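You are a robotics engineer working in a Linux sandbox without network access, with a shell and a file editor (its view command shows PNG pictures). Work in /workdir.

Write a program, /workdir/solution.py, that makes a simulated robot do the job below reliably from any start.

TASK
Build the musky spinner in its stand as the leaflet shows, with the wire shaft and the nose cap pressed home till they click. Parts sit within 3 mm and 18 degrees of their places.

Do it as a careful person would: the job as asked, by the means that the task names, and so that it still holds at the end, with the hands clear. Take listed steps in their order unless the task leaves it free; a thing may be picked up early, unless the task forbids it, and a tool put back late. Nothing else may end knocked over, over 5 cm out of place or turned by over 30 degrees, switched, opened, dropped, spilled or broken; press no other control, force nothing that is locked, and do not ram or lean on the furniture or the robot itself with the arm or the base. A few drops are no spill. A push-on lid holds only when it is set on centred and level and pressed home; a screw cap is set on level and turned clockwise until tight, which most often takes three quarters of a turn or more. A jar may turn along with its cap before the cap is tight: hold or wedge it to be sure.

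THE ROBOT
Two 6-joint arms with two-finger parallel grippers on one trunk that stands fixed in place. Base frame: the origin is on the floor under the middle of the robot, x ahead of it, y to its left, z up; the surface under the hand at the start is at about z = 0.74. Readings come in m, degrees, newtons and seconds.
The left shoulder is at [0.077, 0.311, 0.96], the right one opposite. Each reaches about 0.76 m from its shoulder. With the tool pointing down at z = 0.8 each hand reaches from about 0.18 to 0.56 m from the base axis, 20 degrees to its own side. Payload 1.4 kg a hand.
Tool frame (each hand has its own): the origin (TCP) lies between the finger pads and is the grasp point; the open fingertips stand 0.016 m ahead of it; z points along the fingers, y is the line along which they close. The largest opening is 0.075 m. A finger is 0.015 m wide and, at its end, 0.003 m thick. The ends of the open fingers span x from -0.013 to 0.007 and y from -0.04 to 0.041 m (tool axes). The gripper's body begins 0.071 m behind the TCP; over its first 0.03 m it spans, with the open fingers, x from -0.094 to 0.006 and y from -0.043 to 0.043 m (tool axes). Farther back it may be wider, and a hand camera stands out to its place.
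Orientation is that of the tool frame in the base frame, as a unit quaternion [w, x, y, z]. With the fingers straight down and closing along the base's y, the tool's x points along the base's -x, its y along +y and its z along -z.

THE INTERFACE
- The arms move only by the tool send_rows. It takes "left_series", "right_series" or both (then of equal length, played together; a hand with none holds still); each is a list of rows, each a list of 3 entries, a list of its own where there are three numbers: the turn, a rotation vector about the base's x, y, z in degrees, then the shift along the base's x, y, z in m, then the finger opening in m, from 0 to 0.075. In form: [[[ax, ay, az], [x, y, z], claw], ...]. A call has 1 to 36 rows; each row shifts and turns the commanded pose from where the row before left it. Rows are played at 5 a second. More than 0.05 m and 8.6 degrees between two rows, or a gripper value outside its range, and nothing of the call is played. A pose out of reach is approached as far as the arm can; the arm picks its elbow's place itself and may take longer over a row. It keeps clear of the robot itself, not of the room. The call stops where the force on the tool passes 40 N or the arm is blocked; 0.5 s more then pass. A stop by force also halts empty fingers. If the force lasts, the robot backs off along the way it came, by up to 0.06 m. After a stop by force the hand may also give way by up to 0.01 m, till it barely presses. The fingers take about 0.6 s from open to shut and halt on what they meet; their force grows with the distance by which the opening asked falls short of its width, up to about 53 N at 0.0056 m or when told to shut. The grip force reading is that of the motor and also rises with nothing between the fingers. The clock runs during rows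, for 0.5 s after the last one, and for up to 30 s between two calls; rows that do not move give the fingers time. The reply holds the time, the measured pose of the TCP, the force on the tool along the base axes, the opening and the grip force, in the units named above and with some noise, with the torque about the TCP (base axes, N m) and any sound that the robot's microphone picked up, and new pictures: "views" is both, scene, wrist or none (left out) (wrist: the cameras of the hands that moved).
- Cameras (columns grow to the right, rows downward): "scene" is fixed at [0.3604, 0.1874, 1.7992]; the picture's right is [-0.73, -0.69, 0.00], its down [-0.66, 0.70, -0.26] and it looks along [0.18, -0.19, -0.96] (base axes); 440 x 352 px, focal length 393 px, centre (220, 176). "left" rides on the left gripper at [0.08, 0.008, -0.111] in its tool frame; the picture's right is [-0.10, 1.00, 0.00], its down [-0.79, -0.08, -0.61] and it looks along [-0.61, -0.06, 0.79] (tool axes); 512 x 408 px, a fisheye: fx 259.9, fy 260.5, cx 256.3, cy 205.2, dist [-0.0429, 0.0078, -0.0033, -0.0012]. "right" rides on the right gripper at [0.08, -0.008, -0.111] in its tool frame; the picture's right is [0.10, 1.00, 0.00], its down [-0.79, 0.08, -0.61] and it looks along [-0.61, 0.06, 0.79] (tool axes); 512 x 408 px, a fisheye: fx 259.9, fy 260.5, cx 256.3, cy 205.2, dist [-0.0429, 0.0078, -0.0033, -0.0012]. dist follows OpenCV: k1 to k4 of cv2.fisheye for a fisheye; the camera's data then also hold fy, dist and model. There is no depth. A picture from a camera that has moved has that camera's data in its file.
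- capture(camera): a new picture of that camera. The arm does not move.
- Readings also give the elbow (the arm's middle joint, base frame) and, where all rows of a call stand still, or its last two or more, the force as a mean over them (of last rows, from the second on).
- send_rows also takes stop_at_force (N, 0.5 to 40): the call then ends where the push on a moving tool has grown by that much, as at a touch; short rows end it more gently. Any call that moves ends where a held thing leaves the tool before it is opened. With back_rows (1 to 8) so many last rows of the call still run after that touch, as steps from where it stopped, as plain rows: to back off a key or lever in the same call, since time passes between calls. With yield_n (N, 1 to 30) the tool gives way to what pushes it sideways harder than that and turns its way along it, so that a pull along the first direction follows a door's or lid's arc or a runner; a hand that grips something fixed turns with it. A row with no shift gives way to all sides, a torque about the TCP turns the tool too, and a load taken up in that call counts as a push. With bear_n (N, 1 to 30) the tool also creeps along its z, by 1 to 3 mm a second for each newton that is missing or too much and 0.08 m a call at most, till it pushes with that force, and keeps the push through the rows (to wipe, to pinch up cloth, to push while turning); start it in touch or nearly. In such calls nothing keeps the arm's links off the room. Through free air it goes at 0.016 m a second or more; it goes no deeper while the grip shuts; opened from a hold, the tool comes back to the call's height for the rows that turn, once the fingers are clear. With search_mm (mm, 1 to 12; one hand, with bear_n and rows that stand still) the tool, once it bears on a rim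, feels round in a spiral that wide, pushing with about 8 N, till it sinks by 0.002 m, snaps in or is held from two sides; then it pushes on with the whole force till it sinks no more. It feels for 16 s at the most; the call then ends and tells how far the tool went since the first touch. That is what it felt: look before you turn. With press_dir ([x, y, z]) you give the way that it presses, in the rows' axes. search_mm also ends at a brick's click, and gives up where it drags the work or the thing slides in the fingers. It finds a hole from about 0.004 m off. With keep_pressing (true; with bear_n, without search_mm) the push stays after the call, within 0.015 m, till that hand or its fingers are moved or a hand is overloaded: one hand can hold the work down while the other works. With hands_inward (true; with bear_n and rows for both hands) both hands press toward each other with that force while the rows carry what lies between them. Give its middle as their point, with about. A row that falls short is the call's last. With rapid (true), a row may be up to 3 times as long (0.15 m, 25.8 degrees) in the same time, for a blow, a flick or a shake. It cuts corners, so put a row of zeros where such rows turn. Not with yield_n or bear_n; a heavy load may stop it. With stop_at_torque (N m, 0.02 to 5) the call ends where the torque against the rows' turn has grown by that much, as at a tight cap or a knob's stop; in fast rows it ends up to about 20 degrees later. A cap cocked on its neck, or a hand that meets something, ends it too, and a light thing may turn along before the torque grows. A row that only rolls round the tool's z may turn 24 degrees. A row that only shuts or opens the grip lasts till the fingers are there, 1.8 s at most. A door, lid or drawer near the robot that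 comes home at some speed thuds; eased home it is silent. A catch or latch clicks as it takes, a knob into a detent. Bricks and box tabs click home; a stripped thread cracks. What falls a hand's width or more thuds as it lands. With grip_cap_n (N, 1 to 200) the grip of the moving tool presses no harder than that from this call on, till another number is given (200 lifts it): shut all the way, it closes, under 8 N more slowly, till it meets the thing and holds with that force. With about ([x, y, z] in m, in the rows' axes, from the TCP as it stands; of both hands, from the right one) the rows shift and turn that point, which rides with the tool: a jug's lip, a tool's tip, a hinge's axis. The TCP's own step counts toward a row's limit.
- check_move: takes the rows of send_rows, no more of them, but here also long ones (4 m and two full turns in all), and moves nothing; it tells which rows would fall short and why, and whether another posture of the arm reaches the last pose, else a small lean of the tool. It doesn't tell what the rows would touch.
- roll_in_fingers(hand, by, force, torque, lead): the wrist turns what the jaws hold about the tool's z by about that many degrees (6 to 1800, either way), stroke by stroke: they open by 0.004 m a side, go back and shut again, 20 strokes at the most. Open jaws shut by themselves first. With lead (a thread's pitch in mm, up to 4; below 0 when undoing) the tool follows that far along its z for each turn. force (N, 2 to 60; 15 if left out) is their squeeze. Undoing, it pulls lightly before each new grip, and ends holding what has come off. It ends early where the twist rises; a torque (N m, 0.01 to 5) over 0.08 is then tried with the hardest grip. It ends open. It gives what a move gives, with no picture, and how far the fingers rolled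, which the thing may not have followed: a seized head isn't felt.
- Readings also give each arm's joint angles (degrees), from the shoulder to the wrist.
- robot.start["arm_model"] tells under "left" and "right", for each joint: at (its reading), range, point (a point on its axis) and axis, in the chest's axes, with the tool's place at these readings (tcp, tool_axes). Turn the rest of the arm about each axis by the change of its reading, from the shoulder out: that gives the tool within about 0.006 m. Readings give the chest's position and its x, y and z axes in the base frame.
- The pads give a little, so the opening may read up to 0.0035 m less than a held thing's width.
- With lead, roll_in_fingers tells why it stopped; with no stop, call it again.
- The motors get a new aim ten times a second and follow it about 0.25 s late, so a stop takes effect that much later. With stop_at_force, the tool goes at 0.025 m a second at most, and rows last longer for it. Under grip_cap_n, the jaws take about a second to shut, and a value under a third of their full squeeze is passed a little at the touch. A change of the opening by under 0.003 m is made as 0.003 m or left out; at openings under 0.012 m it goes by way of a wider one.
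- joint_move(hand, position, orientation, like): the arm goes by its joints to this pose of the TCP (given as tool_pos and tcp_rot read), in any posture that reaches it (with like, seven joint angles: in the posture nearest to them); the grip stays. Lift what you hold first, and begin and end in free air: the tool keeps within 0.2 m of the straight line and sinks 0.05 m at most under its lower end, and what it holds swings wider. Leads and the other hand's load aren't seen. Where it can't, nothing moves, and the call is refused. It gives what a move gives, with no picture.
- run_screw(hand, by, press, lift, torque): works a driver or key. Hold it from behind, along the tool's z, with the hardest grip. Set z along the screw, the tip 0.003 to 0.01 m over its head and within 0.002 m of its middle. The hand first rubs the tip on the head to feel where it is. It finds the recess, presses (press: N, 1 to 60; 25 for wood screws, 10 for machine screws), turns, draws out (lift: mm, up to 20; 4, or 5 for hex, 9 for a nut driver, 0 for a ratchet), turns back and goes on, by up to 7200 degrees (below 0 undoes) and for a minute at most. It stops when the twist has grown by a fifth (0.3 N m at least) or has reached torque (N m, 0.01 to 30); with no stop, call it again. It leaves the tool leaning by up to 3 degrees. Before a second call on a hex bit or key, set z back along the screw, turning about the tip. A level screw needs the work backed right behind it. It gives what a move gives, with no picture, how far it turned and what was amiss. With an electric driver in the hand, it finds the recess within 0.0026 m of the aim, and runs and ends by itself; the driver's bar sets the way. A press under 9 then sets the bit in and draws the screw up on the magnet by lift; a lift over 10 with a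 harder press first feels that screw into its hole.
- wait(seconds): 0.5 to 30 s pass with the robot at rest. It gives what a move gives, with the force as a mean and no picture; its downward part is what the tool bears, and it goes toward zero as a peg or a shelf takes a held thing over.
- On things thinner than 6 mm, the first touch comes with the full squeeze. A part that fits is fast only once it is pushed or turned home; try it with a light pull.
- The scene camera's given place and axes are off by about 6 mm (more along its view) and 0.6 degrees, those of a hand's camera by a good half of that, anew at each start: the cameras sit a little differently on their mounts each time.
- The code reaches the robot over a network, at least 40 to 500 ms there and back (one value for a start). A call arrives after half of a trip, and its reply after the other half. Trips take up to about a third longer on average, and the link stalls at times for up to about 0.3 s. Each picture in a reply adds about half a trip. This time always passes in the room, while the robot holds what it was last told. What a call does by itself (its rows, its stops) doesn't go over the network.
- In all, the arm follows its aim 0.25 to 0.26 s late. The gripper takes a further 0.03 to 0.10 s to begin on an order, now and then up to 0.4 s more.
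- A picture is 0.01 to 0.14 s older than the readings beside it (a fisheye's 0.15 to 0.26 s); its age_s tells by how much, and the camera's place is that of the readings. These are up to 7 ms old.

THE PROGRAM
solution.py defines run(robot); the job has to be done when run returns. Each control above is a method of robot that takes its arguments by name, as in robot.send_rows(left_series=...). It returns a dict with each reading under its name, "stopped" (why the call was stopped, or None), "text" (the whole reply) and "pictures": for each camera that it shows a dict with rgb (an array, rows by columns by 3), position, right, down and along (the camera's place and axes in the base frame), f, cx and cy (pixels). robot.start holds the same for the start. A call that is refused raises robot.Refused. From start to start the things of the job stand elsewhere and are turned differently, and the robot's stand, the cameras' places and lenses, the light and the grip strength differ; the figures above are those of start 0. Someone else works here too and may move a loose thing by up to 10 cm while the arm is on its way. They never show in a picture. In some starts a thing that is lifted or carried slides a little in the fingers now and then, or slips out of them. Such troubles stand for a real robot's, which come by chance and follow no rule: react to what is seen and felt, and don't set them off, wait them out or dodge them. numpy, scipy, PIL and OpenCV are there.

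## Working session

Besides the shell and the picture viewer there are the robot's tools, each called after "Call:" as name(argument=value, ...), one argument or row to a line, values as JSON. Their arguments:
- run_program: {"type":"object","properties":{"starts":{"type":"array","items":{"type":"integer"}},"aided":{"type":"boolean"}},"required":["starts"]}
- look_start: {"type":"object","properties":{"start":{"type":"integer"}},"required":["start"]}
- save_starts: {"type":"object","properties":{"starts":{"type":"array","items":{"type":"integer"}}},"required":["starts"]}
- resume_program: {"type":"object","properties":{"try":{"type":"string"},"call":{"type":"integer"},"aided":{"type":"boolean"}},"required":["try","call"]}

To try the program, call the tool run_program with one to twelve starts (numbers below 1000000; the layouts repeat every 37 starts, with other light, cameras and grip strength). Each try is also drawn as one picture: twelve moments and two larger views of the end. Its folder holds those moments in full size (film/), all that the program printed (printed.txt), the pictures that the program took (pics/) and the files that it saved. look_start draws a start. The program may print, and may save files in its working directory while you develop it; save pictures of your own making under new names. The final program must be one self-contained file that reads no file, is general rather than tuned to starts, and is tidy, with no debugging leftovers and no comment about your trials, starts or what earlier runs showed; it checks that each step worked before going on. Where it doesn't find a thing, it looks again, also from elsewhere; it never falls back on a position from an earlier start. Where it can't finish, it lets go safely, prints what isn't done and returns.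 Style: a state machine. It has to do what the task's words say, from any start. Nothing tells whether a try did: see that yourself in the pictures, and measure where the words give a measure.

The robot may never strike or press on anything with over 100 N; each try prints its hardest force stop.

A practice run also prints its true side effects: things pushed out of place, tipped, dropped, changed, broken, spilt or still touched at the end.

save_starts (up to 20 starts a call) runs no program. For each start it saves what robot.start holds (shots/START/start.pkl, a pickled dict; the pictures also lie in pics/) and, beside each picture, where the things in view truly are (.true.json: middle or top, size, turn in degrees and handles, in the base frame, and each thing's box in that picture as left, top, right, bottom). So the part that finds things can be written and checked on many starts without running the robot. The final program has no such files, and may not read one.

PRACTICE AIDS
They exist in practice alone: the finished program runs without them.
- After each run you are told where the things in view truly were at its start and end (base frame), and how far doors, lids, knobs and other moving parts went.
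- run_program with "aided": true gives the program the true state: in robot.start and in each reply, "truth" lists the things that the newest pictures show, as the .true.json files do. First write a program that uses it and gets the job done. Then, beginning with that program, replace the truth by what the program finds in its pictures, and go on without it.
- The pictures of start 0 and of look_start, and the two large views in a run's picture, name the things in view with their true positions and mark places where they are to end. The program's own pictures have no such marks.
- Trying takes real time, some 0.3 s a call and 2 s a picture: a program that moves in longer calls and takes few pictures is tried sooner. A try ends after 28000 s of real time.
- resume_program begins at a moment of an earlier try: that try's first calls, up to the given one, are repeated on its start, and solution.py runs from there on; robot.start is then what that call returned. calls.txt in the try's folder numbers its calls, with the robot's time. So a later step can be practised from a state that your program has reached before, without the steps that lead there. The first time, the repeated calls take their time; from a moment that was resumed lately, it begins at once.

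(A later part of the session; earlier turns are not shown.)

```bash
cd /workdir && cat src/a_geom.py src/b_shapes.py
```

```text
"""Builds a musky spinner on its stand with two arms and their hand cameras."""
import functools
import heapq
import itertools
import math

import cv2
import numpy as np
from scipy.spatial import ConvexHull, cKDTree
from scipy.spatial.transform import Rotation

cv2.setNumThreads(1)
MM = 1e-3
DEG = math.pi / 180
UP = np.array([0.0, 0.0, 1.0])


# ---------------------------------------------------------------- geometry

def unit(v):
    v = np.asarray(v, float)
    return v / (np.linalg.norm(v, axis=-1, keepdims=True) + 1e-12)


def cross(a, b):
    a, b = np.asarray(a, float), np.asarray(b, float)
    return a[..., [1, 2, 0]] * b[..., [2, 0, 1]] - a[..., [2, 0, 1]] * b[..., [1, 2, 0]]


def rot(v):
    """Rotation matrix of a rotation vector."""
    return cv2.Rodrigues(np.array(v, float))[0]


def rotvec(R):
    """Rotation vector of a rotation matrix."""
    v = 0.5 * np.array([R[2, 1] - R[1, 2], R[0, 2] - R[2, 0], R[1, 0] - R[0, 1]])
    s, c = math.sqrt(v @ v), 0.5 * (R[0, 0] + R[1, 1] + R[2, 2] - 1)
    if c < -0.9:
        return Rotation.from_matrix(R).as_rotvec()
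    return v * (math.atan2(s, c) / s) if s > 1e-9 else v


def pose(p=(0, 0, 0), R=None):
    T = np.eye(4)
    T[:3, 3] = p
    if R is not None:
        T[:3, :3] = R
    return T


def inverse(T):
    return pose(-T[:3, :3].T @ T[:3, 3], T[:3, :3].T)


def apply(T, X):
    return np.asarray(X, float) @ T[:3, :3].T + T[:3, 3]


def shifted(T, d):
    return pose(T[:3, 3] + d, T[:3, :3])


def nudged(T, d):
    """T shifted by d[:3] and turned about its own origin by d[3:], both in world axes."""
    return pose(T[:3, 3] + d[:3], rot(d[3:]) @ T[:3, :3])


def difference(A, B):
    """The nudge that takes pose B to pose A."""
    return np.concatenate([A[:3, 3] - B[:3, 3], rotvec(A[:3, :3] @ B[:3, :3].T)])


def yawed(angle):
    return rot([0, 0, angle])


def yaw_of(v):
    return math.atan2(v[1], v[0])


def wrap(angle, period=2 * math.pi):
    return (angle + period / 2) % period - period / 2


def angle_between(a, b):
    return math.acos(np.clip(unit(a) @ unit(b), -1, 1))


def turn_onto(a, b):
    """The smallest rotation that takes direction a to direction b."""
    return rot(unit(cross(a, b)) * angle_between(a, b))


def tool_axes(heading, pitch, roll=0.0):
    """Fingers leaning from straight down toward the heading by the pitch; the camera is behind."""
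    return yawed(heading) @ rot([0, -pitch, 0]) @ np.diag([-1.0, 1.0, -1.0]) @ yawed(roll)


class Chain:
    """Kinematics of one arm."""
    REST = np.radians([0, 0, 90, 0, 90, 0])
    LOW = np.radians([-140, -60, 20, -84, 6, -114])
    HIGH = np.radians([165, 114, 171, 84, 174, 114])

    def __init__(self, side):
        y = 0.3 * side
        self.side = side
        self.points = np.array([[.06, y, .96], [.08, y, .96], [.08, y, 1.224],
                                [.325, y, 1.284], [.399, y, 1.3235], [.4343, y, 1.284]])
        self.axes = np.array([[0, 0, -side], [0, 1, 0], [0, 1, 0],
                              [0, 1, 0], [0, 0, side], [-side, 0, 0]], float)
        self.tool = pose([.5654, y, 1.24], [[0, 0, 1], [0, 1, 0], [-1, 0, 0]])

    def links(self, q):
        """The tool's pose, a point on each joint's axis, and the axes."""
        R, t = np.eye(3), np.zeros(3)
        points, axes = np.empty((6, 3)), np.empty((6, 3))
        for j in range(6):
            points[j], axes[j] = R @ self.points[j] + t, R @ self.axes[j]
            R = R @ rot(self.axes[j] * (q[j] - self.REST[j]))
            t = points[j] - R @ self.points[j]
        return pose(t, R) @ self.tool, points, axes

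    def forward(self, q):
        return self.links(q)[0]

    def jacobian(self, q):
        T, points, axes = self.links(q)
        return T, np.vstack([cross(axes, T[:3, 3] - points).T, axes.T])

    def bearing(self, p):
        """Heading from the shoulder to a point."""
        return yaw_of(np.asarray(p)[:2] - self.points[0, :2])

    def solve(self, T, q=None, slack=0.0):
        """Joint angles that put the tool at T, or None."""
        if q is None:
            q = np.array([-self.side * self.bearing(T[:3, 3]), .5, 1.6, .6, 1.57, 0])
        weight = np.array([1, 1, 1, .2, .2, .2])
        last = np.inf
        for step in range(40):
            now, J = self.jacobian(q)
            error, J = difference(T, now) * weight, J * weight[:, None]
            size = math.sqrt(error @ error)
            if size < 1e-5:
                return q
            if step > 8 and size > 0.97 * last:
                break
            last = size
            d = np.linalg.solve(J.T @ J + 1e-5 * np.eye(6), J.T @ error)
            q = np.clip(q + d * min(1, 0.5 / np.abs(d).max()), self.LOW - slack, self.HIGH + slack)
        return None


# ---------------------------------------------------------------- shapes (sizes in mm)

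class Piece:
    """A convex solid given by points on it, or a wire or an edge given by points along it.

    A piece without a colour only hides others. zone tells which points of its outline can be trusted."""

    def __init__(self, points, colour, kind='solid', zone=None):
        self.points = np.asarray(points, float) * MM
        self.colour, self.kind, self.zone = colour, kind, zone
        self.bulge = 0.25 * np.ptp(self.points, axis=0).min()

    def skin(self):
        """Points a few millimetres apart all over the piece."""
        if self.kind != 'solid':
            return self.points
        step = np.clip(np.ptp(self.points, axis=0).max() / 8, 3 * MM, 12 * MM)
        cloud = []
        for a, b, c in self.points[ConvexHull(self.points).simplices]:
            n = int(2 * max(np.linalg.norm(b - a), np.linalg.norm(c - a), np.linalg.norm(c - b)) / step) + 1
            cloud += [a + (b - a) * i / n + (c - a) * j / n for i in range(n + 1) for j in range(n + 1 - i)]
        cloud = np.array(cloud)
        cloud = cloud[np.argsort(-np.linalg.norm(cloud - cloud.mean(0), axis=1))]
        return cloud[np.unique(np.floor(cloud / step), axis=0, return_index=True)[1]]

    def faces(self):
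        return np.unique(ConvexHull(self.points).equations.round(5), axis=0)

    def distance(self, X):
        """A lower bound of the distances of points from this solid."""
        return (self.faces[:, :3] @ X.T + self.faces[:, 3:]).max(0)


def turned(profile, colour, at=(0, 0), sides=24):
    """A solid of revolution about z; the profile lists (radius, height)."""
    a = np.arange(sides) * 2 * math.pi / sides
    grow = 2 / (1 + math.cos(math.pi / sides))
    rings = [np.column_stack([at[0] + grow * r * np.cos(a), at[1] + grow * r * np.sin(a), np.full(sides, z)])
             for r, z in profile]
    return Piece(np.vstack(rings), colour)


def box(x, y, z, colour):
    return Piece(list(itertools.product(x, y, z)), colour)


def near_tips(X):
    return X[:, 2] > -0.028


FINGER = [[(7, .2, 13.7), (-4.5, 0, 13.7), (7, 2.7, 13.7), (-4.4, 2.7, 13.7)],
          [(7.1, .3, -9.4), (-24.9, .6, -9.4), (6.4, 7.1, -9.4), (-24.7, 7.1, -9.4)],
          [(7.1, 2, -40), (-52.6, 2.8, -40), (7.5, 17.2, -40), (-52, 17.2, -40)],
          [(7.5, 1, -68), (-80, 1, -68), (7.5, 30, -68), (-80, 30, -68), (7.5, 28, -54), (-60, 28, -54)]]
FINGER_PIECES = [Piece(a + b, None) for a, b in zip(FINGER, FINGER[1:])]
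PALM = box((-94, 8), (-46, 46), (-102, -63), None)
HAND_PIECES = [PALM, box((-78, -10), (-34, 34), (-145, -102), None), box((-10, 80), (-13, 13), (-126, -110), None)]
PAD = np.array([2.0, 0.0, 8.2]) * MM


def gripper(opening):
    """The fingers and the palm in the tool's frame."""
    pieces = [PALM]
    for side, (k, piece) in itertools.product((1, -1), enumerate(FINGER_PIECES)):
        points = (piece.points + [0, opening / 2, 0]) * [1, side, 1] / MM
        pieces.append(Piece(points, 'black' if k < 2 else None, zone=near_tips))
    return pieces


def bead(colour):
    return [turned([(r, 6 + side * z) for r, z in ((3.8, 6), (5.6, 4), (6.5, 2), (6.8, 0)) for side in (1, -1)],
                   colour)]


def twin_spoon(length, width, colour):
    """A hub with its foot at the origin and two blades that hang from it in the xz plane."""
    pieces = [turned([(5.4, 0), (6, .6), (6, 15.4), (5.4, 16)], 'steel')]
    a, flare = np.arange(32)[:, None] * math.pi / 16, 34.2 * DEG
    for side in (1, -1):
        along = np.array([side * math.sin(flare), 0, -math.cos(flare)])
        normal = np.array([side * math.cos(flare), 0, math.sin(flare)])
        rim = np.cos(a) * along * length / 2 + np.sin(a) * [0, width / 2, 0]
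        middle = np.array([side * 8.1, 0, 2.2]) + along * length / 2
        pieces.append(Piece(np.vstack([middle + rim, middle + .7 * rim + .8 * normal,
                                       middle + .7 * rim - .8 * normal]), colour))
    return pieces


class Design:
    """What is known of a part before it is seen. Its origin is at its foot, z along its bore.

    pinch: the height at which it is gripped, and its width there. rests: its tilts at rest, in degrees."""

    def __init__(self, name, pieces, height, pinch, seat=None, rests=(0, 90), bladed=False):
        self.name, self.pieces, self.bladed = name, pieces, bladed
        self.height, self.pinch_height, self.width = height * MM, pinch[0] * MM, pinch[1] * MM
        self.seat = None if seat is None else np.array(seat) * MM
        self.rests = rests


WIRE_LENGTH = 200.5 * MM
STAND = Design('stand', [turned([(11.8, 16), (11.8, 61.3), (11.1, 62)], 'brass'),
                         turned([(54.4, 0), (54.4, 15), (53.4, 16)], 'black', sides=48)], 62, (50, 24), rests=(0,))
SHAFT = Design('wire shaft', [turned([(7.6, 0), (7.6, 10.5), (6.6, 11.5)], 'red'),
                              turned([(4, -18.5), (4, 0)], 'steel'),
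                              Piece([(0, 0, z) for z in np.linspace(14, WIRE_LENGTH / MM, 48)], 'steel', 'wire')],
               11.5, (9.5, 16), (90, 125, 24.5), rests=(88,))
SKIRT = Design('skirt', [turned([(7, 38), (7, 47.3), (6.3, 48)], 'black'),
                         turned([(14.5, 0), (16.6, 3), (15.4, 15), (12, 27), (7.6, 38)], 'orange')],
               48, (45.5, 14), rests=(0, 100))
BULLET = Design('bullet weight', [turned([(4.3, 0), (6.3, 3), (7.5, 7), (7.8, 11), (7.5, 15), (6.5, 19), (4.9, 22)],
                                         'purple')], 22, (11, 16), (-90, 130, 14))
BODY = Design('brass body', [turned([(4.1, 0), (5.6, 4), (6.7, 9), (7, 18), (6.6, 22), (4.9, 26)], 'brass')],
              26, (15, 14), (-70, 200, 14))
FIRST_RED = Design('first red bead', bead('red'), 12, (6.5, 14), (-100, -130, 14))
SECOND_RED = Design('second red bead', bead('red'), 12, (6.5, 14), (-30, -200, 14))
GREEN = Design('green bead', bead('green'), 12, (6.5, 14), (-100, -200, 14))
WHITE = Design('white bead', bead('white'), 12, (6.5, 14), (-30, -130, 14))
LARGE_SPOON = Design('large twin spoon', twin_spoon(46.3, 32.4, 'brass'), 16, (12, 12), rests=(0, 110), bladed=True)
SMALL_SPOON = Design('small twin spoon', twin_spoon(34.1, 24.6, 'silver'), 16, (12, 12), rests=(104, 0), bladed=True)
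NOSE = Design('nose cap', [turned([(6, 0), (6.7, .7), (6.9, 13.3), (4.2, 18.2)], 'black'),
                           turned([(3, 18.2), (4.5, 22), (2, 26)], None, sides=8)], 26, (8.5, 14), (-10, 140, 14))
LEAFLET = [SHAFT, SKIRT, BULLET, FIRST_RED, BODY, GREEN, LARGE_SPOON, WHITE, SECOND_RED, SMALL_SPOON, NOSE]

# The kit's board gives the frame of the work: its top's middle is the origin, x leads away from the robot.
BOARD = np.array([170, 280]) * MM
TABLE = -9 * MM
RIM = np.array([(-169.5, -279), (168, -279), (168, 279.5), (-169.5, 279.5)])
PEGS = ([turned([(4.3, 0), (4.3, 14)], 'wood', d.seat[:2] / MM) for d in LEAFLET[2:] if d.seat is not None]
        + [turned([(4.3, 0), (4.3, 37.7)], 'wood', (100, -100)), turned([(4.3, 0), (4.3, 45)], 'wood', (90, -210)),
           turned([(7.4, 0), (7.4, 7.5)], 'wood', (95, 223)), box((73, 107), (108, 142), (0, 24.5), 'wood')])
LABEL = np.array([(-163, -80, 0), (-138, -80, 0), (-138, 80, 0), (-163, 80, 0)]) * MM
# Room left for what stands beside and behind the board.
KEEP_OUT = [box((-200, 200), (297, 700), (-20, 75), None), box((-200, 200), (325, 700), (-20, 130), None),
            box((-160, 160), (-700, -298), (-20, 56), None), box((240, 600), (-400, 400), (-20, 300), None)]


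def ground(X):
    """The height of the board or the table under points."""
    return np.where((np.abs(np.asarray(X)[..., :2]) < BOARD).all(-1), 0.0, TABLE)


def board_edges(eye):
    """The top edges of the board that show against the table from there."""
    pieces = []
    for a, b in zip(RIM, np.roll(RIM, -1, 0)):
        if (eye[:2] / MM - a) @ [(b - a)[1], -(b - a)[0]] < 0:
            line = a + (b - a) * np.linspace(0.02, 0.98, 20)[:, None]
            pieces.append(Piece(np.column_stack([line, np.zeros(20)]), 'board', 'edge'))
    return pieces
```

```bash
cd /workdir && cat src/c_vision.py
```

```text
# ---------------------------------------------------------------- fitting shapes to pictures

class Frame:
    """A pose that a fit may change. spread: how far, as shifts and turns in the given axes."""

    def __init__(self, T, spread=(0,) * 6, axes=None):
        self.T = np.array(T, float)
        self.loosen(spread, axes)

    def loosen(self, spread, axes=None):
        self.prior = self.T.copy()
        basis = np.kron(np.eye(2), np.eye(3) if axes is None else axes) * np.asarray(spread, float)
        self.basis = basis[:, np.asarray(spread) > 0]
        self.x = np.zeros(self.basis.shape[1])
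        self.information = np.eye(len(self.x))
        return self

    def step(self, dx):
        self.x = self.x + dx
        self.T = nudged(self.prior, self.basis @ self.x)

    @property
    def p(self):
        return self.T[:3, 3]


class Body(Frame):
    """A rigid thing made of convex pieces."""

    def __init__(self, pieces, T, spread=(0,) * 6, axes=None, weight=1.0):
        super().__init__(T, spread, axes)
        self.pieces, self.weight = pieces, weight


class View(Frame):
    """A fisheye picture and the pose of its camera."""

    def __init__(self, picture, T, spread=(0,) * 6):
        super().__init__(T, spread)
        self.focal = np.array([picture['f'], picture.get('fy', picture['f'])], float)
        self.centre = np.array([picture['cx'], picture['cy']], float)
        self.lens = picture['dist']
        rgb = np.asarray(picture['rgb'], np.float32)
        rgb = rgb * (100 / np.percentile(rgb[::4, ::4].mean(2), 75))
        self.image = cv2.GaussianBlur(rgb, (0, 0), 0.6)
        self.height, self.width = rgb.shape[:2]
        step = np.linalg.norm(self.image[40:-40:3, 92:-90:3] - self.image[40:-40:3, 90:-92:3], axis=2)
        self.grain = max(1.0, float(np.median(step)))
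        self.own = []
        self.tensor = None

    def bend(self, angle):
        a, k = np.minimum(angle, 1.3) ** 2, self.lens
        return 1 + a * (k[0] + a * (k[1] + a * (k[2] + a * k[3])))

    def pixels(self, Y):
        """Pixels of points given in the camera's frame."""
        r = np.hypot(Y[..., 0], Y[..., 1]) + 1e-12
        angle = np.arctan2(r, Y[..., 2])
        return Y[..., :2] * (angle * self.bend(angle) / r)[..., None] * self.focal + self.centre

    def project(self, X):
        return self.pixels((np.asarray(X, float) - self.p) @ self.T[:3, :3])

    def directions(self, uv):
        """Directions of pixels in the camera's frame."""
        x = (np.asarray(uv, float) - self.centre) / self.focal
        r = np.hypot(x[..., 0], x[..., 1]) + 1e-12
        angle = r
        for _ in range(6):
            angle = r / self.bend(angle)
        return np.concatenate([x * (np.sin(angle) / r)[..., None], np.cos(angle)[..., None]], -1)

    def rays(self, uv):
        return self.directions(uv) @ self.T[:3, :3].T

    def inside(self, uv, margin=3):
        d = uv - self.centre
        return ((uv[..., 0] > margin) & (uv[..., 0] < self.width - 1 - margin)
                & (uv[..., 1] > margin) & (uv[..., 1] < self.height - 1 - margin)
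                & (np.hypot(d[..., 0], d[..., 1]) < 0.96 * self.focal[0] - margin))

    def sample(self, uv, image=None):
        image = self.image if image is None else image
        grid = np.asarray(uv, np.float32)
        flat = grid.reshape(-1, grid.shape[-2], 2)
        out = cv2.remap(image, flat, None, cv2.INTER_LINEAR, borderMode=cv2.BORDER_REPLICATE)
        return out.reshape(grid.shape[:-1] + image.shape[2:])

    def own_outlines(self):
        found = [Outline(self, body, piece, 8.0) for body in self.own for piece in body.pieces]
        return [o for o in found if len(o.X)]

    def edge_support(self, uv, normal):
        """From 0 to 1: how clearly the picture has an edge with that normal at these pixels."""
        if self.tensor is None:
            gx, gy = (cv2.Sobel(self.image, cv2.CV_32F, i, 1 - i, scale=0.25) for i in (1, 0))
            self.tensor = np.dstack([(gx * gx).sum(2), (gx * gy).sum(2), (gy * gy).sum(2)])
        J = self.sample(uv, self.tensor)
        nx, ny = normal[..., 0], normal[..., 1]
        across = J[..., 0] * nx * nx + 2 * J[..., 1] * nx * ny + J[..., 2] * ny * ny
        strength = np.sqrt(np.maximum(0, across - 2 * (J[..., 0] + J[..., 2] - across)))
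        return strength / (strength + 5 * self.grain)


class Outline:
    """Points along the silhouette of one piece in one view."""

    def __init__(self, view, body, piece, spacing):
        self.body, self.piece = body, piece
        M = inverse(view.T) @ body.T
        Y = apply(M, piece.points)
        middle = Y.mean(0)
        self.X = np.zeros((0, 3))
        if Y[:, 2].max() < 0.01:
            return
        if piece.kind == 'solid':
            along = unit(middle)
            first = unit(cross(along, [0.3, 1.0, 0.1]))
            flat = Y @ np.array([first, cross(along, first)]).T / np.maximum(Y @ along, 1e-3)[:, None]
            order = cv2.convexHull(flat.astype(np.float32), returnPoints=False)[:, 0]
            order = np.append(order, order[0])
        else:
            order = np.arange(len(Y))
        corners, rays = piece.points[order], unit(Y[order])
        length = np.append(0, np.cumsum(np.linalg.norm(np.diff(rays, axis=0), axis=1))) * view.focal[0]
        count = int(np.clip(length[-1] / spacing, 6, 120))
        s = (np.arange(2 * count + 1) / (2 * count)) * length[-1]
        X = np.column_stack([np.interp(s, length, corners[:, i]) for i in range(3)])
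        Y = apply(M, X)
        uv = view.pixels(Y)
        tangent = unit(uv[2::2] - uv[:-2:2])
        self.polygon, self.X, self.uv = uv.astype(np.float32), X[1::2], uv[1::2]
        self.low, self.high = uv.min(0), uv.max(0)
        self.depth, self.distance = np.linalg.norm(Y[1::2], axis=1), np.linalg.norm(middle)
        self.normal = np.column_stack([tangent[:, 1], -tangent[:, 0]])
        self.usable = view.inside(self.uv) & (piece.kind == 'solid' or Y[1::2, 2] > 0.01)
        if piece.zone is not None:
            self.usable &= piece.zone(self.X)

    def covers(self, uv):
        """Which pixels lie in this silhouette."""
        near = np.flatnonzero(((uv > self.low) & (uv < self.high)).all(1))
        out = np.zeros(len(uv), bool)
        out[near] = [cv2.pointPolygonTest(self.polygon, p, False) > 0 for p in uv[near].tolist()]
        return out


def outlines(view, bodies, spacing=2.5):
    """The silhouettes of the bodies, with the hidden stretches marked as not usable."""
    found = [Outline(view, body, piece, spacing) for body in bodies + view.own for piece in body.pieces]
    found = [o for o in found if len(o.X) and view.inside(o.uv, -30).any()]
    solids = [o for o in found if o.piece.kind == 'solid']
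    low, high = np.array([o.low for o in solids]) - 4, np.array([o.high for o in solids]) + 4
    for o in found:
        o.usable &= o.body.weight > 0 and o.piece.colour is not None
        if not solids or not o.usable.any():
            continue
        gap = (3.5 if o.piece.kind == 'wire' else 1.8) * o.normal
        for k in np.flatnonzero(((low < o.high) & (high > o.low)).all(1)):
            other = solids[k]
            if other is o:
                continue
            if other.piece.colour == o.piece.colour and other.body is o.body:
                o.usable &= ~other.covers(o.uv + gap)
            else:
                behind = o.depth > other.distance - other.piece.bulge
                if behind.any():
                    o.usable &= ~(behind & (other.covers(o.uv + gap) | other.covers(o.uv - gap)))
    return [o for o in found if o.usable.any()]


def ridge_profile(profile):
    """How much each sample differs from both its neighbours 3 pixels away (samples every half pixel)."""
    before, after = profile[:, 6:-6] - profile[:, :-12], profile[:, 6:-6] - profile[:, 12:]
    return np.maximum(0, np.linalg.norm(before + after, axis=2) - np.linalg.norm(before - after, axis=2)) / 2


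def find_edges(view, o, reach):
    """For each usable point of an outline: the offset of the nearest clear edge, and its strength."""
    uv, normal = o.uv[o.usable], o.normal[o.usable]
    pad = 3.0 if o.piece.kind == 'wire' else 0.75
    s = np.arange(-reach - 0.5 - pad, reach + 0.51 + pad, 0.5)
    points = uv[:, None] + normal[:, None] * s[:, None]
    along = 0.7 * normal[:, None, ::-1] * [1, -1]
    profile = (view.sample(points + along) + view.sample(points - along)) / 2
    if o.piece.kind == 'wire':
        strength, s = ridge_profile(profile), s[6:-6]
    else:
        strength, s = np.linalg.norm(profile[:, 3:] - profile[:, :-3], axis=2), s[:-3] + 0.75
    a, b, c = strength[:, :-2], strength[:, 1:-1], strength[:, 2:]
    score = ((b >= a) & (b > c)) * b / (b + 6 * view.grain) * np.exp(-0.5 * (s[1:-1] / (0.8 * reach)) ** 2)
    rows, best = np.arange(len(uv)), score.argmax(1)
    a, b, c = a[rows, best], b[rows, best], c[rows, best]
    offset = s[1:-1][best] + 0.25 * (a - c) / np.minimum(a - 2 * b + c, -1e-6)
    clear = (score[rows, best] > 0) * np.clip(b / view.grain / 2.5 - 0.6, 0, 1)
    return np.clip(offset, -reach - 1, reach + 1), clear


def fit(views, bodies, reaches=(5, 3, 2, 1.5)):
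    """Moves the loose views and bodies till the silhouettes lie on the pictures' edges.

    Sets body.seen: for each view, the numbers of outline points that are in sight and that match."""
    frames = [f for f in views + bodies + [b for v in views for b in v.own] if len(f.x)]
    ends = np.cumsum([0] + [len(f.x) for f in frames])
    slot = {id(f): slice(a, b) for f, a, b in zip(frames, ends, ends[1:])}
    for reach in reaches:
        planes = []
        for view in views:
            for o in outlines(view, bodies):
                offset, clear = find_edges(view, o, reach)
                normal = o.normal[o.usable]
                uv = o.uv[o.usable] + normal * offset[:, None]
                plane = unit(cross(view.directions(uv), view.directions(uv + normal[:, ::-1] * [1, -1])))
                planes.append((view, o.body, o.X[o.usable], plane, clear))
        scale = max(0.45, 0.3 * reach)
        for _ in range(3):
            H = np.eye(ends[-1])
            g = np.concatenate([f.x for f in frames] + [[]])
            for body in bodies + [b for v in views for b in v.own]:
                body.seen = np.zeros((len(views), 2))
            for view, body, X, plane, clear in planes:
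                W = apply(body.T, X)
                arm = W - view.p
                slope = plane @ view.T[:3, :3].T * (view.focal[0] / np.linalg.norm(arm, axis=1))[:, None]
                miss = (slope * arm).sum(1)
                body.seen[views.index(view)] += len(X), (clear * (np.abs(miss) < 1)).sum()
                weight = body.weight * clear / (1 + (miss / scale) ** 2) ** 2 / (2 * scale) ** 2
                J = np.zeros((len(X), ends[-1]))
                if len(body.x):
                    J[:, slot[id(body)]] = np.hstack([slope, cross(W - body.p, slope)]) @ body.basis
                if len(view.x):
                    J[:, slot[id(view)]] = -np.hstack([slope, cross(arm, slope)]) @ view.basis
                H += J.T @ (J * weight[:, None])
                g += J.T @ (weight * miss)
            if not frames:
                return
            dx = -np.linalg.solve(H, g)
            for f in frames:
                f.step(dx[slot[id(f)]])
    covariance = np.linalg.inv(H)
    for f in frames:
        f.information = np.linalg.inv(covariance[slot[id(f)], slot[id(f)]])


def match(body, view=slice(None)):
    """The share of a fitted body's visible outline that lies on edges."""
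    total, good = body.seen[view].reshape(-1, 2).sum(0)
    return good / max(total, 12)


def best_shift(view, bodies, reach, others=()):
    """The picture shift, up to the reach in pixels, that best lays the bodies' outlines on edges."""
    found = [o for o in outlines(view, list(bodies) + list(others), 3.5) if o.body in bodies
             and o.piece.kind != 'wire']
    if not found:
        return np.zeros(2), 0.0
    uv = np.vstack([o.uv[o.usable] for o in found])
    normal = np.vstack([o.normal[o.usable] for o in found])
    steps = np.arange(-round(reach), round(reach) + 1)
    shifts = np.array(list(itertools.product(steps, steps)), float)
    score = view.edge_support(uv + shifts[:, None], normal).mean(1)
    best = np.argmax(score * (1 - 0.15 * (shifts ** 2).sum(1) / reach ** 2))
    return shifts[best], float(score[best])


def slide(view, frame, bodies, point, reach, others=()):
    """Coarse fit: moves the frame, a body or the view, so that the bodies round the point meet the picture."""
    shift, score = best_shift(view, bodies, reach, others)
    ray = view.rays(view.project(point) + shift)
    across = np.eye(3) - np.outer(ray, ray)
    J = across @ np.hstack([np.eye(3), cross(np.eye(3), point - frame.p).T]) @ frame.basis
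    wanted = across @ (point - view.p)
    frame.step(np.linalg.lstsq(J, wanted if frame is view else -wanted, rcond=1e-3)[0])
    return score


def sweep(views, body, offsets, others=()):
    """For each offset of the body: how well its outlines lie on the edges of the views."""
    total, count = np.zeros(len(offsets)), np.full(len(offsets), 15.0)
    for view in views:
        found = [o for o in outlines(view, [body] + list(others), 4.0) if o.body is body]
        if found:
            X = apply(body.T, np.vstack([o.X[o.usable] for o in found]))
            uv = view.project(X + np.asarray(offsets)[:, None])
            seen = view.inside(uv)
            total += (view.edge_support(uv, np.vstack([o.normal[o.usable] for o in found])) * seen).sum(1)
            count += seen.sum(1)
    return total / count


def grid(reach, step):
    """Level offsets out to the reach."""
    s = np.arange(-round(reach / step), round(reach / step) + 1) * step
    return np.array([(x, y, 0.0) for x in s for y in s if math.hypot(x, y) <= reach + 1e-9])
```

```bash
cd /workdir && cat src/d_hand.py
```

```text
# ---------------------------------------------------------------- one arm

class Trouble(Exception):
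    """A step did not work out; the state machine decides what to try next."""


class Hand:
    """An arm with its gripper and camera. Poses are true ones, in the frame of the board."""
    # Errors between readings and truth: joint zeros, place of the shoulder, tool, sag, gear play.
    USUAL = np.concatenate([np.zeros(10), [-0.7 * DEG], np.zeros(7), np.radians([.04, .05, .25, -.11, -.03, -.035])])
    SPREAD = np.concatenate([np.radians([4, 1, 1, 3, 3, 3]), [.04, .04, .003], np.radians([.5, .5, .01]),
                             [.0007] * 3, np.radians([.15] * 3), np.radians([.02, .03, .15, .03, .02, .02])])
    PLAY = 0.125 * DEG
    FRICTION = np.radians([.2, .25, .25, .2, .25, .25])
    STIFFNESS = np.array([80.0, 80.0, 80.0, 40.0, 10.0, 10.0])

    def __init__(self, robot, name):
        self.robot, self.name = robot, name
        self.side = 1 if name == 'left' else -1
        self.chain = Chain(self.side)
        self.origin = np.zeros(3)
        self.errors = self.USUAL.copy()
        self.q, self.play, self.load = None, np.zeros(6), np.zeros(6)
        self.read(robot.start)
        self.aim, self.claw = self.q.copy(), 0.075
        self.mount = inverse(self.chain.forward(self.q)) @ self.camera_as_read(robot.start['pictures'][name])
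        self.held = None

    @staticmethod
    def camera_as_read(picture):
        U, _, V = np.linalg.svd(np.array([picture['right'], picture['down'], picture['along']], float).T)
        return pose(picture['position'], U @ V)

    def read(self, reply):
        """Takes the joint angles from a reply, sharpened by the finer readings of the tool's pose."""
        w, x, y, z = reply[self.name + '_tcp_rot']
        tool = pose(reply[self.name + '_tool_pos'], Rotation.from_quat([x, y, z, w]).as_matrix())
        q = np.radians(np.delete(reply[self.name + '_joint angles'], 2))
        T, J = self.chain.jacobian(q)
        weight = np.repeat([5.0, 0.7], 3)
        q = q + np.linalg.lstsq(np.vstack([J * weight[:, None], np.eye(6)]),
                                np.append(difference(tool, T) * weight, np.zeros(6)), rcond=None)[0]
        self.pass_through(q)
        self.opening = reply[self.name + '_opening']
        self.force = np.array(reply[self.name + '_wrist_force'])

    def pass_through(self, q):
        if self.q is not None:
            self.play = np.clip(self.play + (q - self.q) / self.PLAY, -1, 1)
        self.q = q

    # -- from readings to truth and back

    def bent(self, q, play, errors):
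        """The true joint angles at these readings."""
        T, points, axes = self.chain.links(q)
        masses = np.array([1.5, 1.0, 0.45, 0.4, 0.6])
        centres = np.vstack([(points[1:5] + points[2:]) / 2, apply(T, [-0.04, 0, -0.09])])
        outward = cross(axes[1], UP)
        torque = [9.81 * masses[j - 1:] @ ((centres[j - 1:] - points[j]) @ outward) for j in (1, 2, 3)]
        true = q + errors[:6]
        true[1:4] += errors[18:21] * torque
        true[[0, 4, 5]] += errors[21:] * play[[0, 4, 5]]
        return true

    def base(self, errors):
        shoulder = self.chain.points[0]
        return nudged(pose(shoulder - self.origin), errors[6:12]) @ pose(-shoulder)

    def tool_at(self, q, play=None, errors=None):
        errors = self.errors if errors is None else errors
        true = self.bent(q, self.play if play is None else play, errors)
        return self.base(errors) @ self.chain.forward(true) @ nudged(pose(), errors[12:18])

    @property
    def T(self):
        return self.tool_at(self.q)

    @property
    def shoulder(self):
        return apply(self.base(self.errors), self.chain.points[0])

    def bearing(self, point):
        return yaw_of(point - self.shoulder)

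    def solve(self, T, near=None, slack=0.0):
        """The readings at which the tool is truly at T, or None."""
        goal = inverse(self.base(self.errors)) @ T @ inverse(nudged(pose(), self.errors[12:18]))
        true = self.chain.solve(goal, None if near is None else near + self.errors[:6], slack)
        if true is None:
            return None
        q = true - self.errors[:6]
        q = q + true - self.bent(q, self.play, self.errors)
        room = 3 * DEG + slack
        return q if ((q > Chain.LOW - room) & (q < Chain.HIGH + room)).all() else None

    def calibrate(self, misses, rounds=3):
        """Fits the errors so that misses(errors), in standard deviations, become small."""
        for _ in range(rounds):
            r = misses(self.errors)
            J = np.array([misses(self.errors + 1e-3 * d) - r for d in np.diag(self.SPREAD)]).T / 1e-3
            x, dx = (self.errors - self.USUAL) / self.SPREAD, np.zeros(len(self.SPREAD))
            for k in range(5):
                w = 1 / (1 + ((r + J @ dx) / 2.5) ** 2) if k else np.ones(len(r))
                dx = -np.linalg.solve(J.T @ (J * w[:, None]) + np.eye(len(x)), J.T @ (w * r) + x)
            self.errors = self.errors + dx * self.SPREAD

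    # -- moving

    def give(self, force, point=None):
        """How far the joints' aims have to lead for the tool to exert this force at a point."""
        T, J = self.chain.jacobian(self.q + self.errors[:6])
        lever = np.zeros(3) if point is None else point - self.T[:3, 3]
        return J.T @ np.append(force, cross(lever, force)) / self.STIFFNESS

    def play_rows(self, aims, hold=0, picture=False, **options):
        """Leads the joints' aims through these angles, a row each, and reads where the arm has got to."""
        poses = [self.chain.forward(q) for q in [self.aim] + list(aims)]
        places = np.round([T[:3, 3] - poses[0][:3, 3] for T in poses], 4)
        rows = [[np.degrees(difference(b, a)[3:]).tolist(), step.tolist(), float(self.claw)]
                for a, b, step in zip(poses, poses[1:], np.diff(places, axis=0))]
        rows += [[[0, 0, 0], [0, 0, 0], float(self.claw)]] * hold
        for aim in aims[:-2]:
            self.pass_through(aim - self.load)
        for first in range(0, len(rows), 36):
            views = 'wrist' if picture and first + 36 >= len(rows) else 'none'
            reply = self.robot.send_rows(**{self.name + '_series': rows[first:first + 36]}, views=views, **options)
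            if reply['stopped']:
                break
        self.read(reply)
        lag = (aims[-1] if len(aims) else self.aim) - self.load - self.q
        self.aim = self.q + self.load + np.clip(lag * (not reply['stopped']), -self.FRICTION, self.FRICTION)
        return reply

    def lead(self, path):
        """Aims that make the joints follow a path in spite of their friction."""
        lag, last, aims = self.aim - self.load - self.q, self.q, []
        for q in path:
            lag = np.clip(lag + 4 * (q - last), -self.FRICTION, self.FRICTION)
            aims.append(q + lag + self.load)
            last = q
        return aims

    def follow(self, corners, speed=0.03, **options):
        """Goes through joint angles on straight lines of the joints, easing in and out of each."""
        path, last = [], self.q
        for q in corners:
            mid = self.chain.forward((last + q) / 2)
            span = np.abs(difference(self.chain.forward(q), mid)) + np.abs(difference(mid, self.chain.forward(last)))
            n = math.ceil(max(np.linalg.norm(span[:3]) / speed, np.linalg.norm(span[3:]) / (5 * DEG),
                              np.abs(q - last).max() / (6 * DEG), 0.5) + 1)
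            s = np.arange(1, n + 1) / n
            path += [last + (q - last) * t for t in s - 0.25 * np.sin(2 * math.pi * s) / (2 * math.pi)]
            last = q
        return self.play_rows(self.lead(path), **options)

    def line(self, T, step):
        """Joint angles along the straight way of the tool to T."""
        start = self.T
        d = difference(T, start)
        n = math.ceil(max(np.linalg.norm(d[:3]) / step, np.linalg.norm(d[3:]) / (3 * DEG), 1e-3))
        path = [self.q]
        for k in range(1, n + 1):
            path.append(self.solve(nudged(start, d * k / n), path[-1], slack=3 * DEG))
            if path[-1] is None:
                raise Trouble(f'the {self.name} arm cannot reach')
        return path[1:]

    def glide(self, T, step=0.006, **options):
        return self.play_rows(self.lead(self.line(T, step)), **options)

    def settle(self, T, point=PAD, within=0.5 * MM, tries=6):
        """Small moves till a point of the tool is where the pose T puts it."""
        for _ in range(tries):
            if np.linalg.norm(apply(self.T, point) - apply(T, point)) < within:
                return True
            self.glide(T)
        return False

    def grip(self, opening, force=200, **options):
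        self.claw = float(np.clip(opening, 0, 0.075))
        return self.play_rows([], hold=3, grip_cap_n=force, **options)

    # -- seeing

    def view(self, reply=None):
        """The hand camera's picture from a reply, or a new one, at the pose that the readings give."""
        if reply is None or self.name not in reply['pictures']:
            reply = self.robot.capture(camera=self.name)
        view = View(reply['pictures'][self.name], self.T @ self.mount)
        view.hand, view.q, view.play, view.tool = self, self.q, self.play, self.T
        view.own = [Body(gripper(self.opening), self.T, weight=0)]
        return view

    def find_mount(self):
        """Places the camera on the gripper by the outlines of the open fingers."""
        view = View(self.robot.capture(camera=self.name)['pictures'][self.name], self.mount, [.0025] * 3 + [.004] * 3)
        fingers = Body(gripper(self.opening), pose())
        slide(view, view, [fingers], np.zeros(3), 14)
        fit([view], [fingers], (6, 4, 3, 2, 1.5))
        if match(fingers) > 0.8:
            self.mount = view.T
        return match(fingers) > 0.8

    # -- room

    def bones(self, q):
        """The joints of the arm from the shoulder to the gripper, and the tool's pose."""
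        T, points, _ = self.chain.links(q + self.errors[:6])
        base = self.base(self.errors)
        return apply(base, points[1:]), base @ T

    def camera_box(self):
        return apply(self.mount, [0, 0, -0.01])

    def hull(self, opening):
        """Points on the gripper and its camera, in the tool's frame."""
        finger = np.vstack([p.skin for p in FINGER_PIECES]) + [0, opening / 2, 0]
        ball = self.camera_box() + 0.018 * unit([d for d in itertools.product((-1, 0, 1), repeat=3) if any(d)])
        return np.vstack([finger, finger * [1, -1, 1], ball] + [p.skin for p in HAND_PIECES])

    def cloud(self, q=None, opening=None):
        """Points on the whole arm, for the other one to keep clear of."""
        joints, T = self.bones(self.q if q is None else q)
        spine = np.vstack([np.linspace(a, b, 7) for a, b in zip(joints, joints[1:])])
        flesh = spine[:, None] + 0.045 * np.vstack([np.eye(3), -np.eye(3)])
        return np.vstack([flesh.reshape(-1, 3), apply(T, self.hull(self.opening if opening is None else opening))])


class Room:
    """Distances between one arm and a cloud of points, the ground and what stands round the board."""

    def __init__(self, hand, points, opening, cargo=None, floor=-1.0):
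        self.hand, self.points, self.opening, self.cargo, self.floor = hand, points, opening, cargo, floor
        self.hull = hand.hull(opening)

    def of_tool(self, T):
        local = apply(inverse(T), self.points)
        local = local[(np.abs(local - [0, 0, -0.06]) < [0.14, 0.11, 0.125]).all(1)]
        gaps = [0.05]
        if len(local):
            folded = np.column_stack([local[:, 0], np.abs(local[:, 1]) - self.opening / 2, local[:, 2]])
            gaps += [piece.distance(folded).min() for piece in FINGER_PIECES]
            gaps += [piece.distance(local).min() for piece in HAND_PIECES]
            gaps.append(np.linalg.norm(local - self.hand.camera_box(), axis=1).min() - 0.018)
        X = apply(T, self.hull)
        if self.cargo is not None:
            load = apply(T, self.cargo)
            near = self.points[((self.points > load.min(0) - 0.03) & (self.points < load.max(0) + 0.03)).all(1)]
            if len(near):
                gaps.append(cKDTree(load).query(near)[0].min() - 2 * MM)
            X = np.vstack([X, load])
        gaps.append((X[:, 2] - np.maximum(ground(X), self.floor)).min())
        return min(gaps + [zone.distance(X).min() for zone in KEEP_OUT])

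    def of_arm(self, q):
        joints, T = self.hand.bones(q)
        gap = min(self.of_tool(T), joints[:, 2].min() - 0.05)
        high = self.points[self.points[:, 2] > joints[:, 2].min() - 0.09]
        if len(high):
            for a, b in zip(joints, joints[1:]):
                t = np.clip((high - a) @ (b - a) / ((b - a) @ (b - a)), 0, 1)
                gap = min(gap, np.linalg.norm(high - a - t[:, None] * (b - a), axis=1).min() - 0.045)
        return gap

    def passable(self, a, b, margins):
        """Whether the straight line of the joints from a to b keeps clear; margins hold at its ends."""
        length = np.abs(b - a) @ [.55, .55, .45, .27, .2, .14]
        s = 0.0
        while s < length:
            needed = min(0.022, margins[0] + 0.1 * s, margins[1] + 0.1 * (length - s))
            gap = self.of_arm(a + (b - a) * s / length)
            if gap < needed:
                return False
            s += max(gap, 0.012)
        return True

    def route(self, goal):
        """Corners of a clear way of the joints to the goal, or None."""
        hand = self.hand
        nodes = [hand.q, goal]
        for q, (up, back) in itertools.product(nodes[:2], ((.04, 0), (.1, 0), (0, .06), (.06, .1), (.16, .12))):
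            T = hand.tool_at(q)
            nodes.append(hand.solve(shifted(T, up * UP - back * unit((T[:3, 3] - hand.shoulder) * [1, 1, 0])), q))
        for swing, posture in itertools.product((-15, 10, 35), ((-5, 105, 45), (15, 70, 20))):
            nodes.append(np.radians([swing, *posture, 90, 0]))
        nodes = [q for q in nodes if q is not None]
        margins = [min(0.022, self.of_arm(q) - 2 * MM) for q in nodes]
        reach = np.array([.55, .55, .45, .27, .2, .14])
        queue, done = [(0.0, 0.0, [0])], set()
        while queue:
            _, cost, way = heapq.heappop(queue)
            here = way[-1]
            if here in done or (len(way) > 1 and not self.passable(
                    nodes[way[-2]], nodes[here], (margins[way[-2]], margins[here]))):
                continue
            if here == 1:
                return [nodes[k] for k in way[1:]]
            done.add(here)
            for k in range(1, len(nodes)):
                if k not in done and (k == 1 or margins[k] > 0.012):
                    further = cost + np.linalg.norm((nodes[k] - nodes[here]) * reach) + 0.03
                    heapq.heappush(queue, (further + np.linalg.norm((goal - nodes[k]) * reach), further, way + [k]))
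        return None
```

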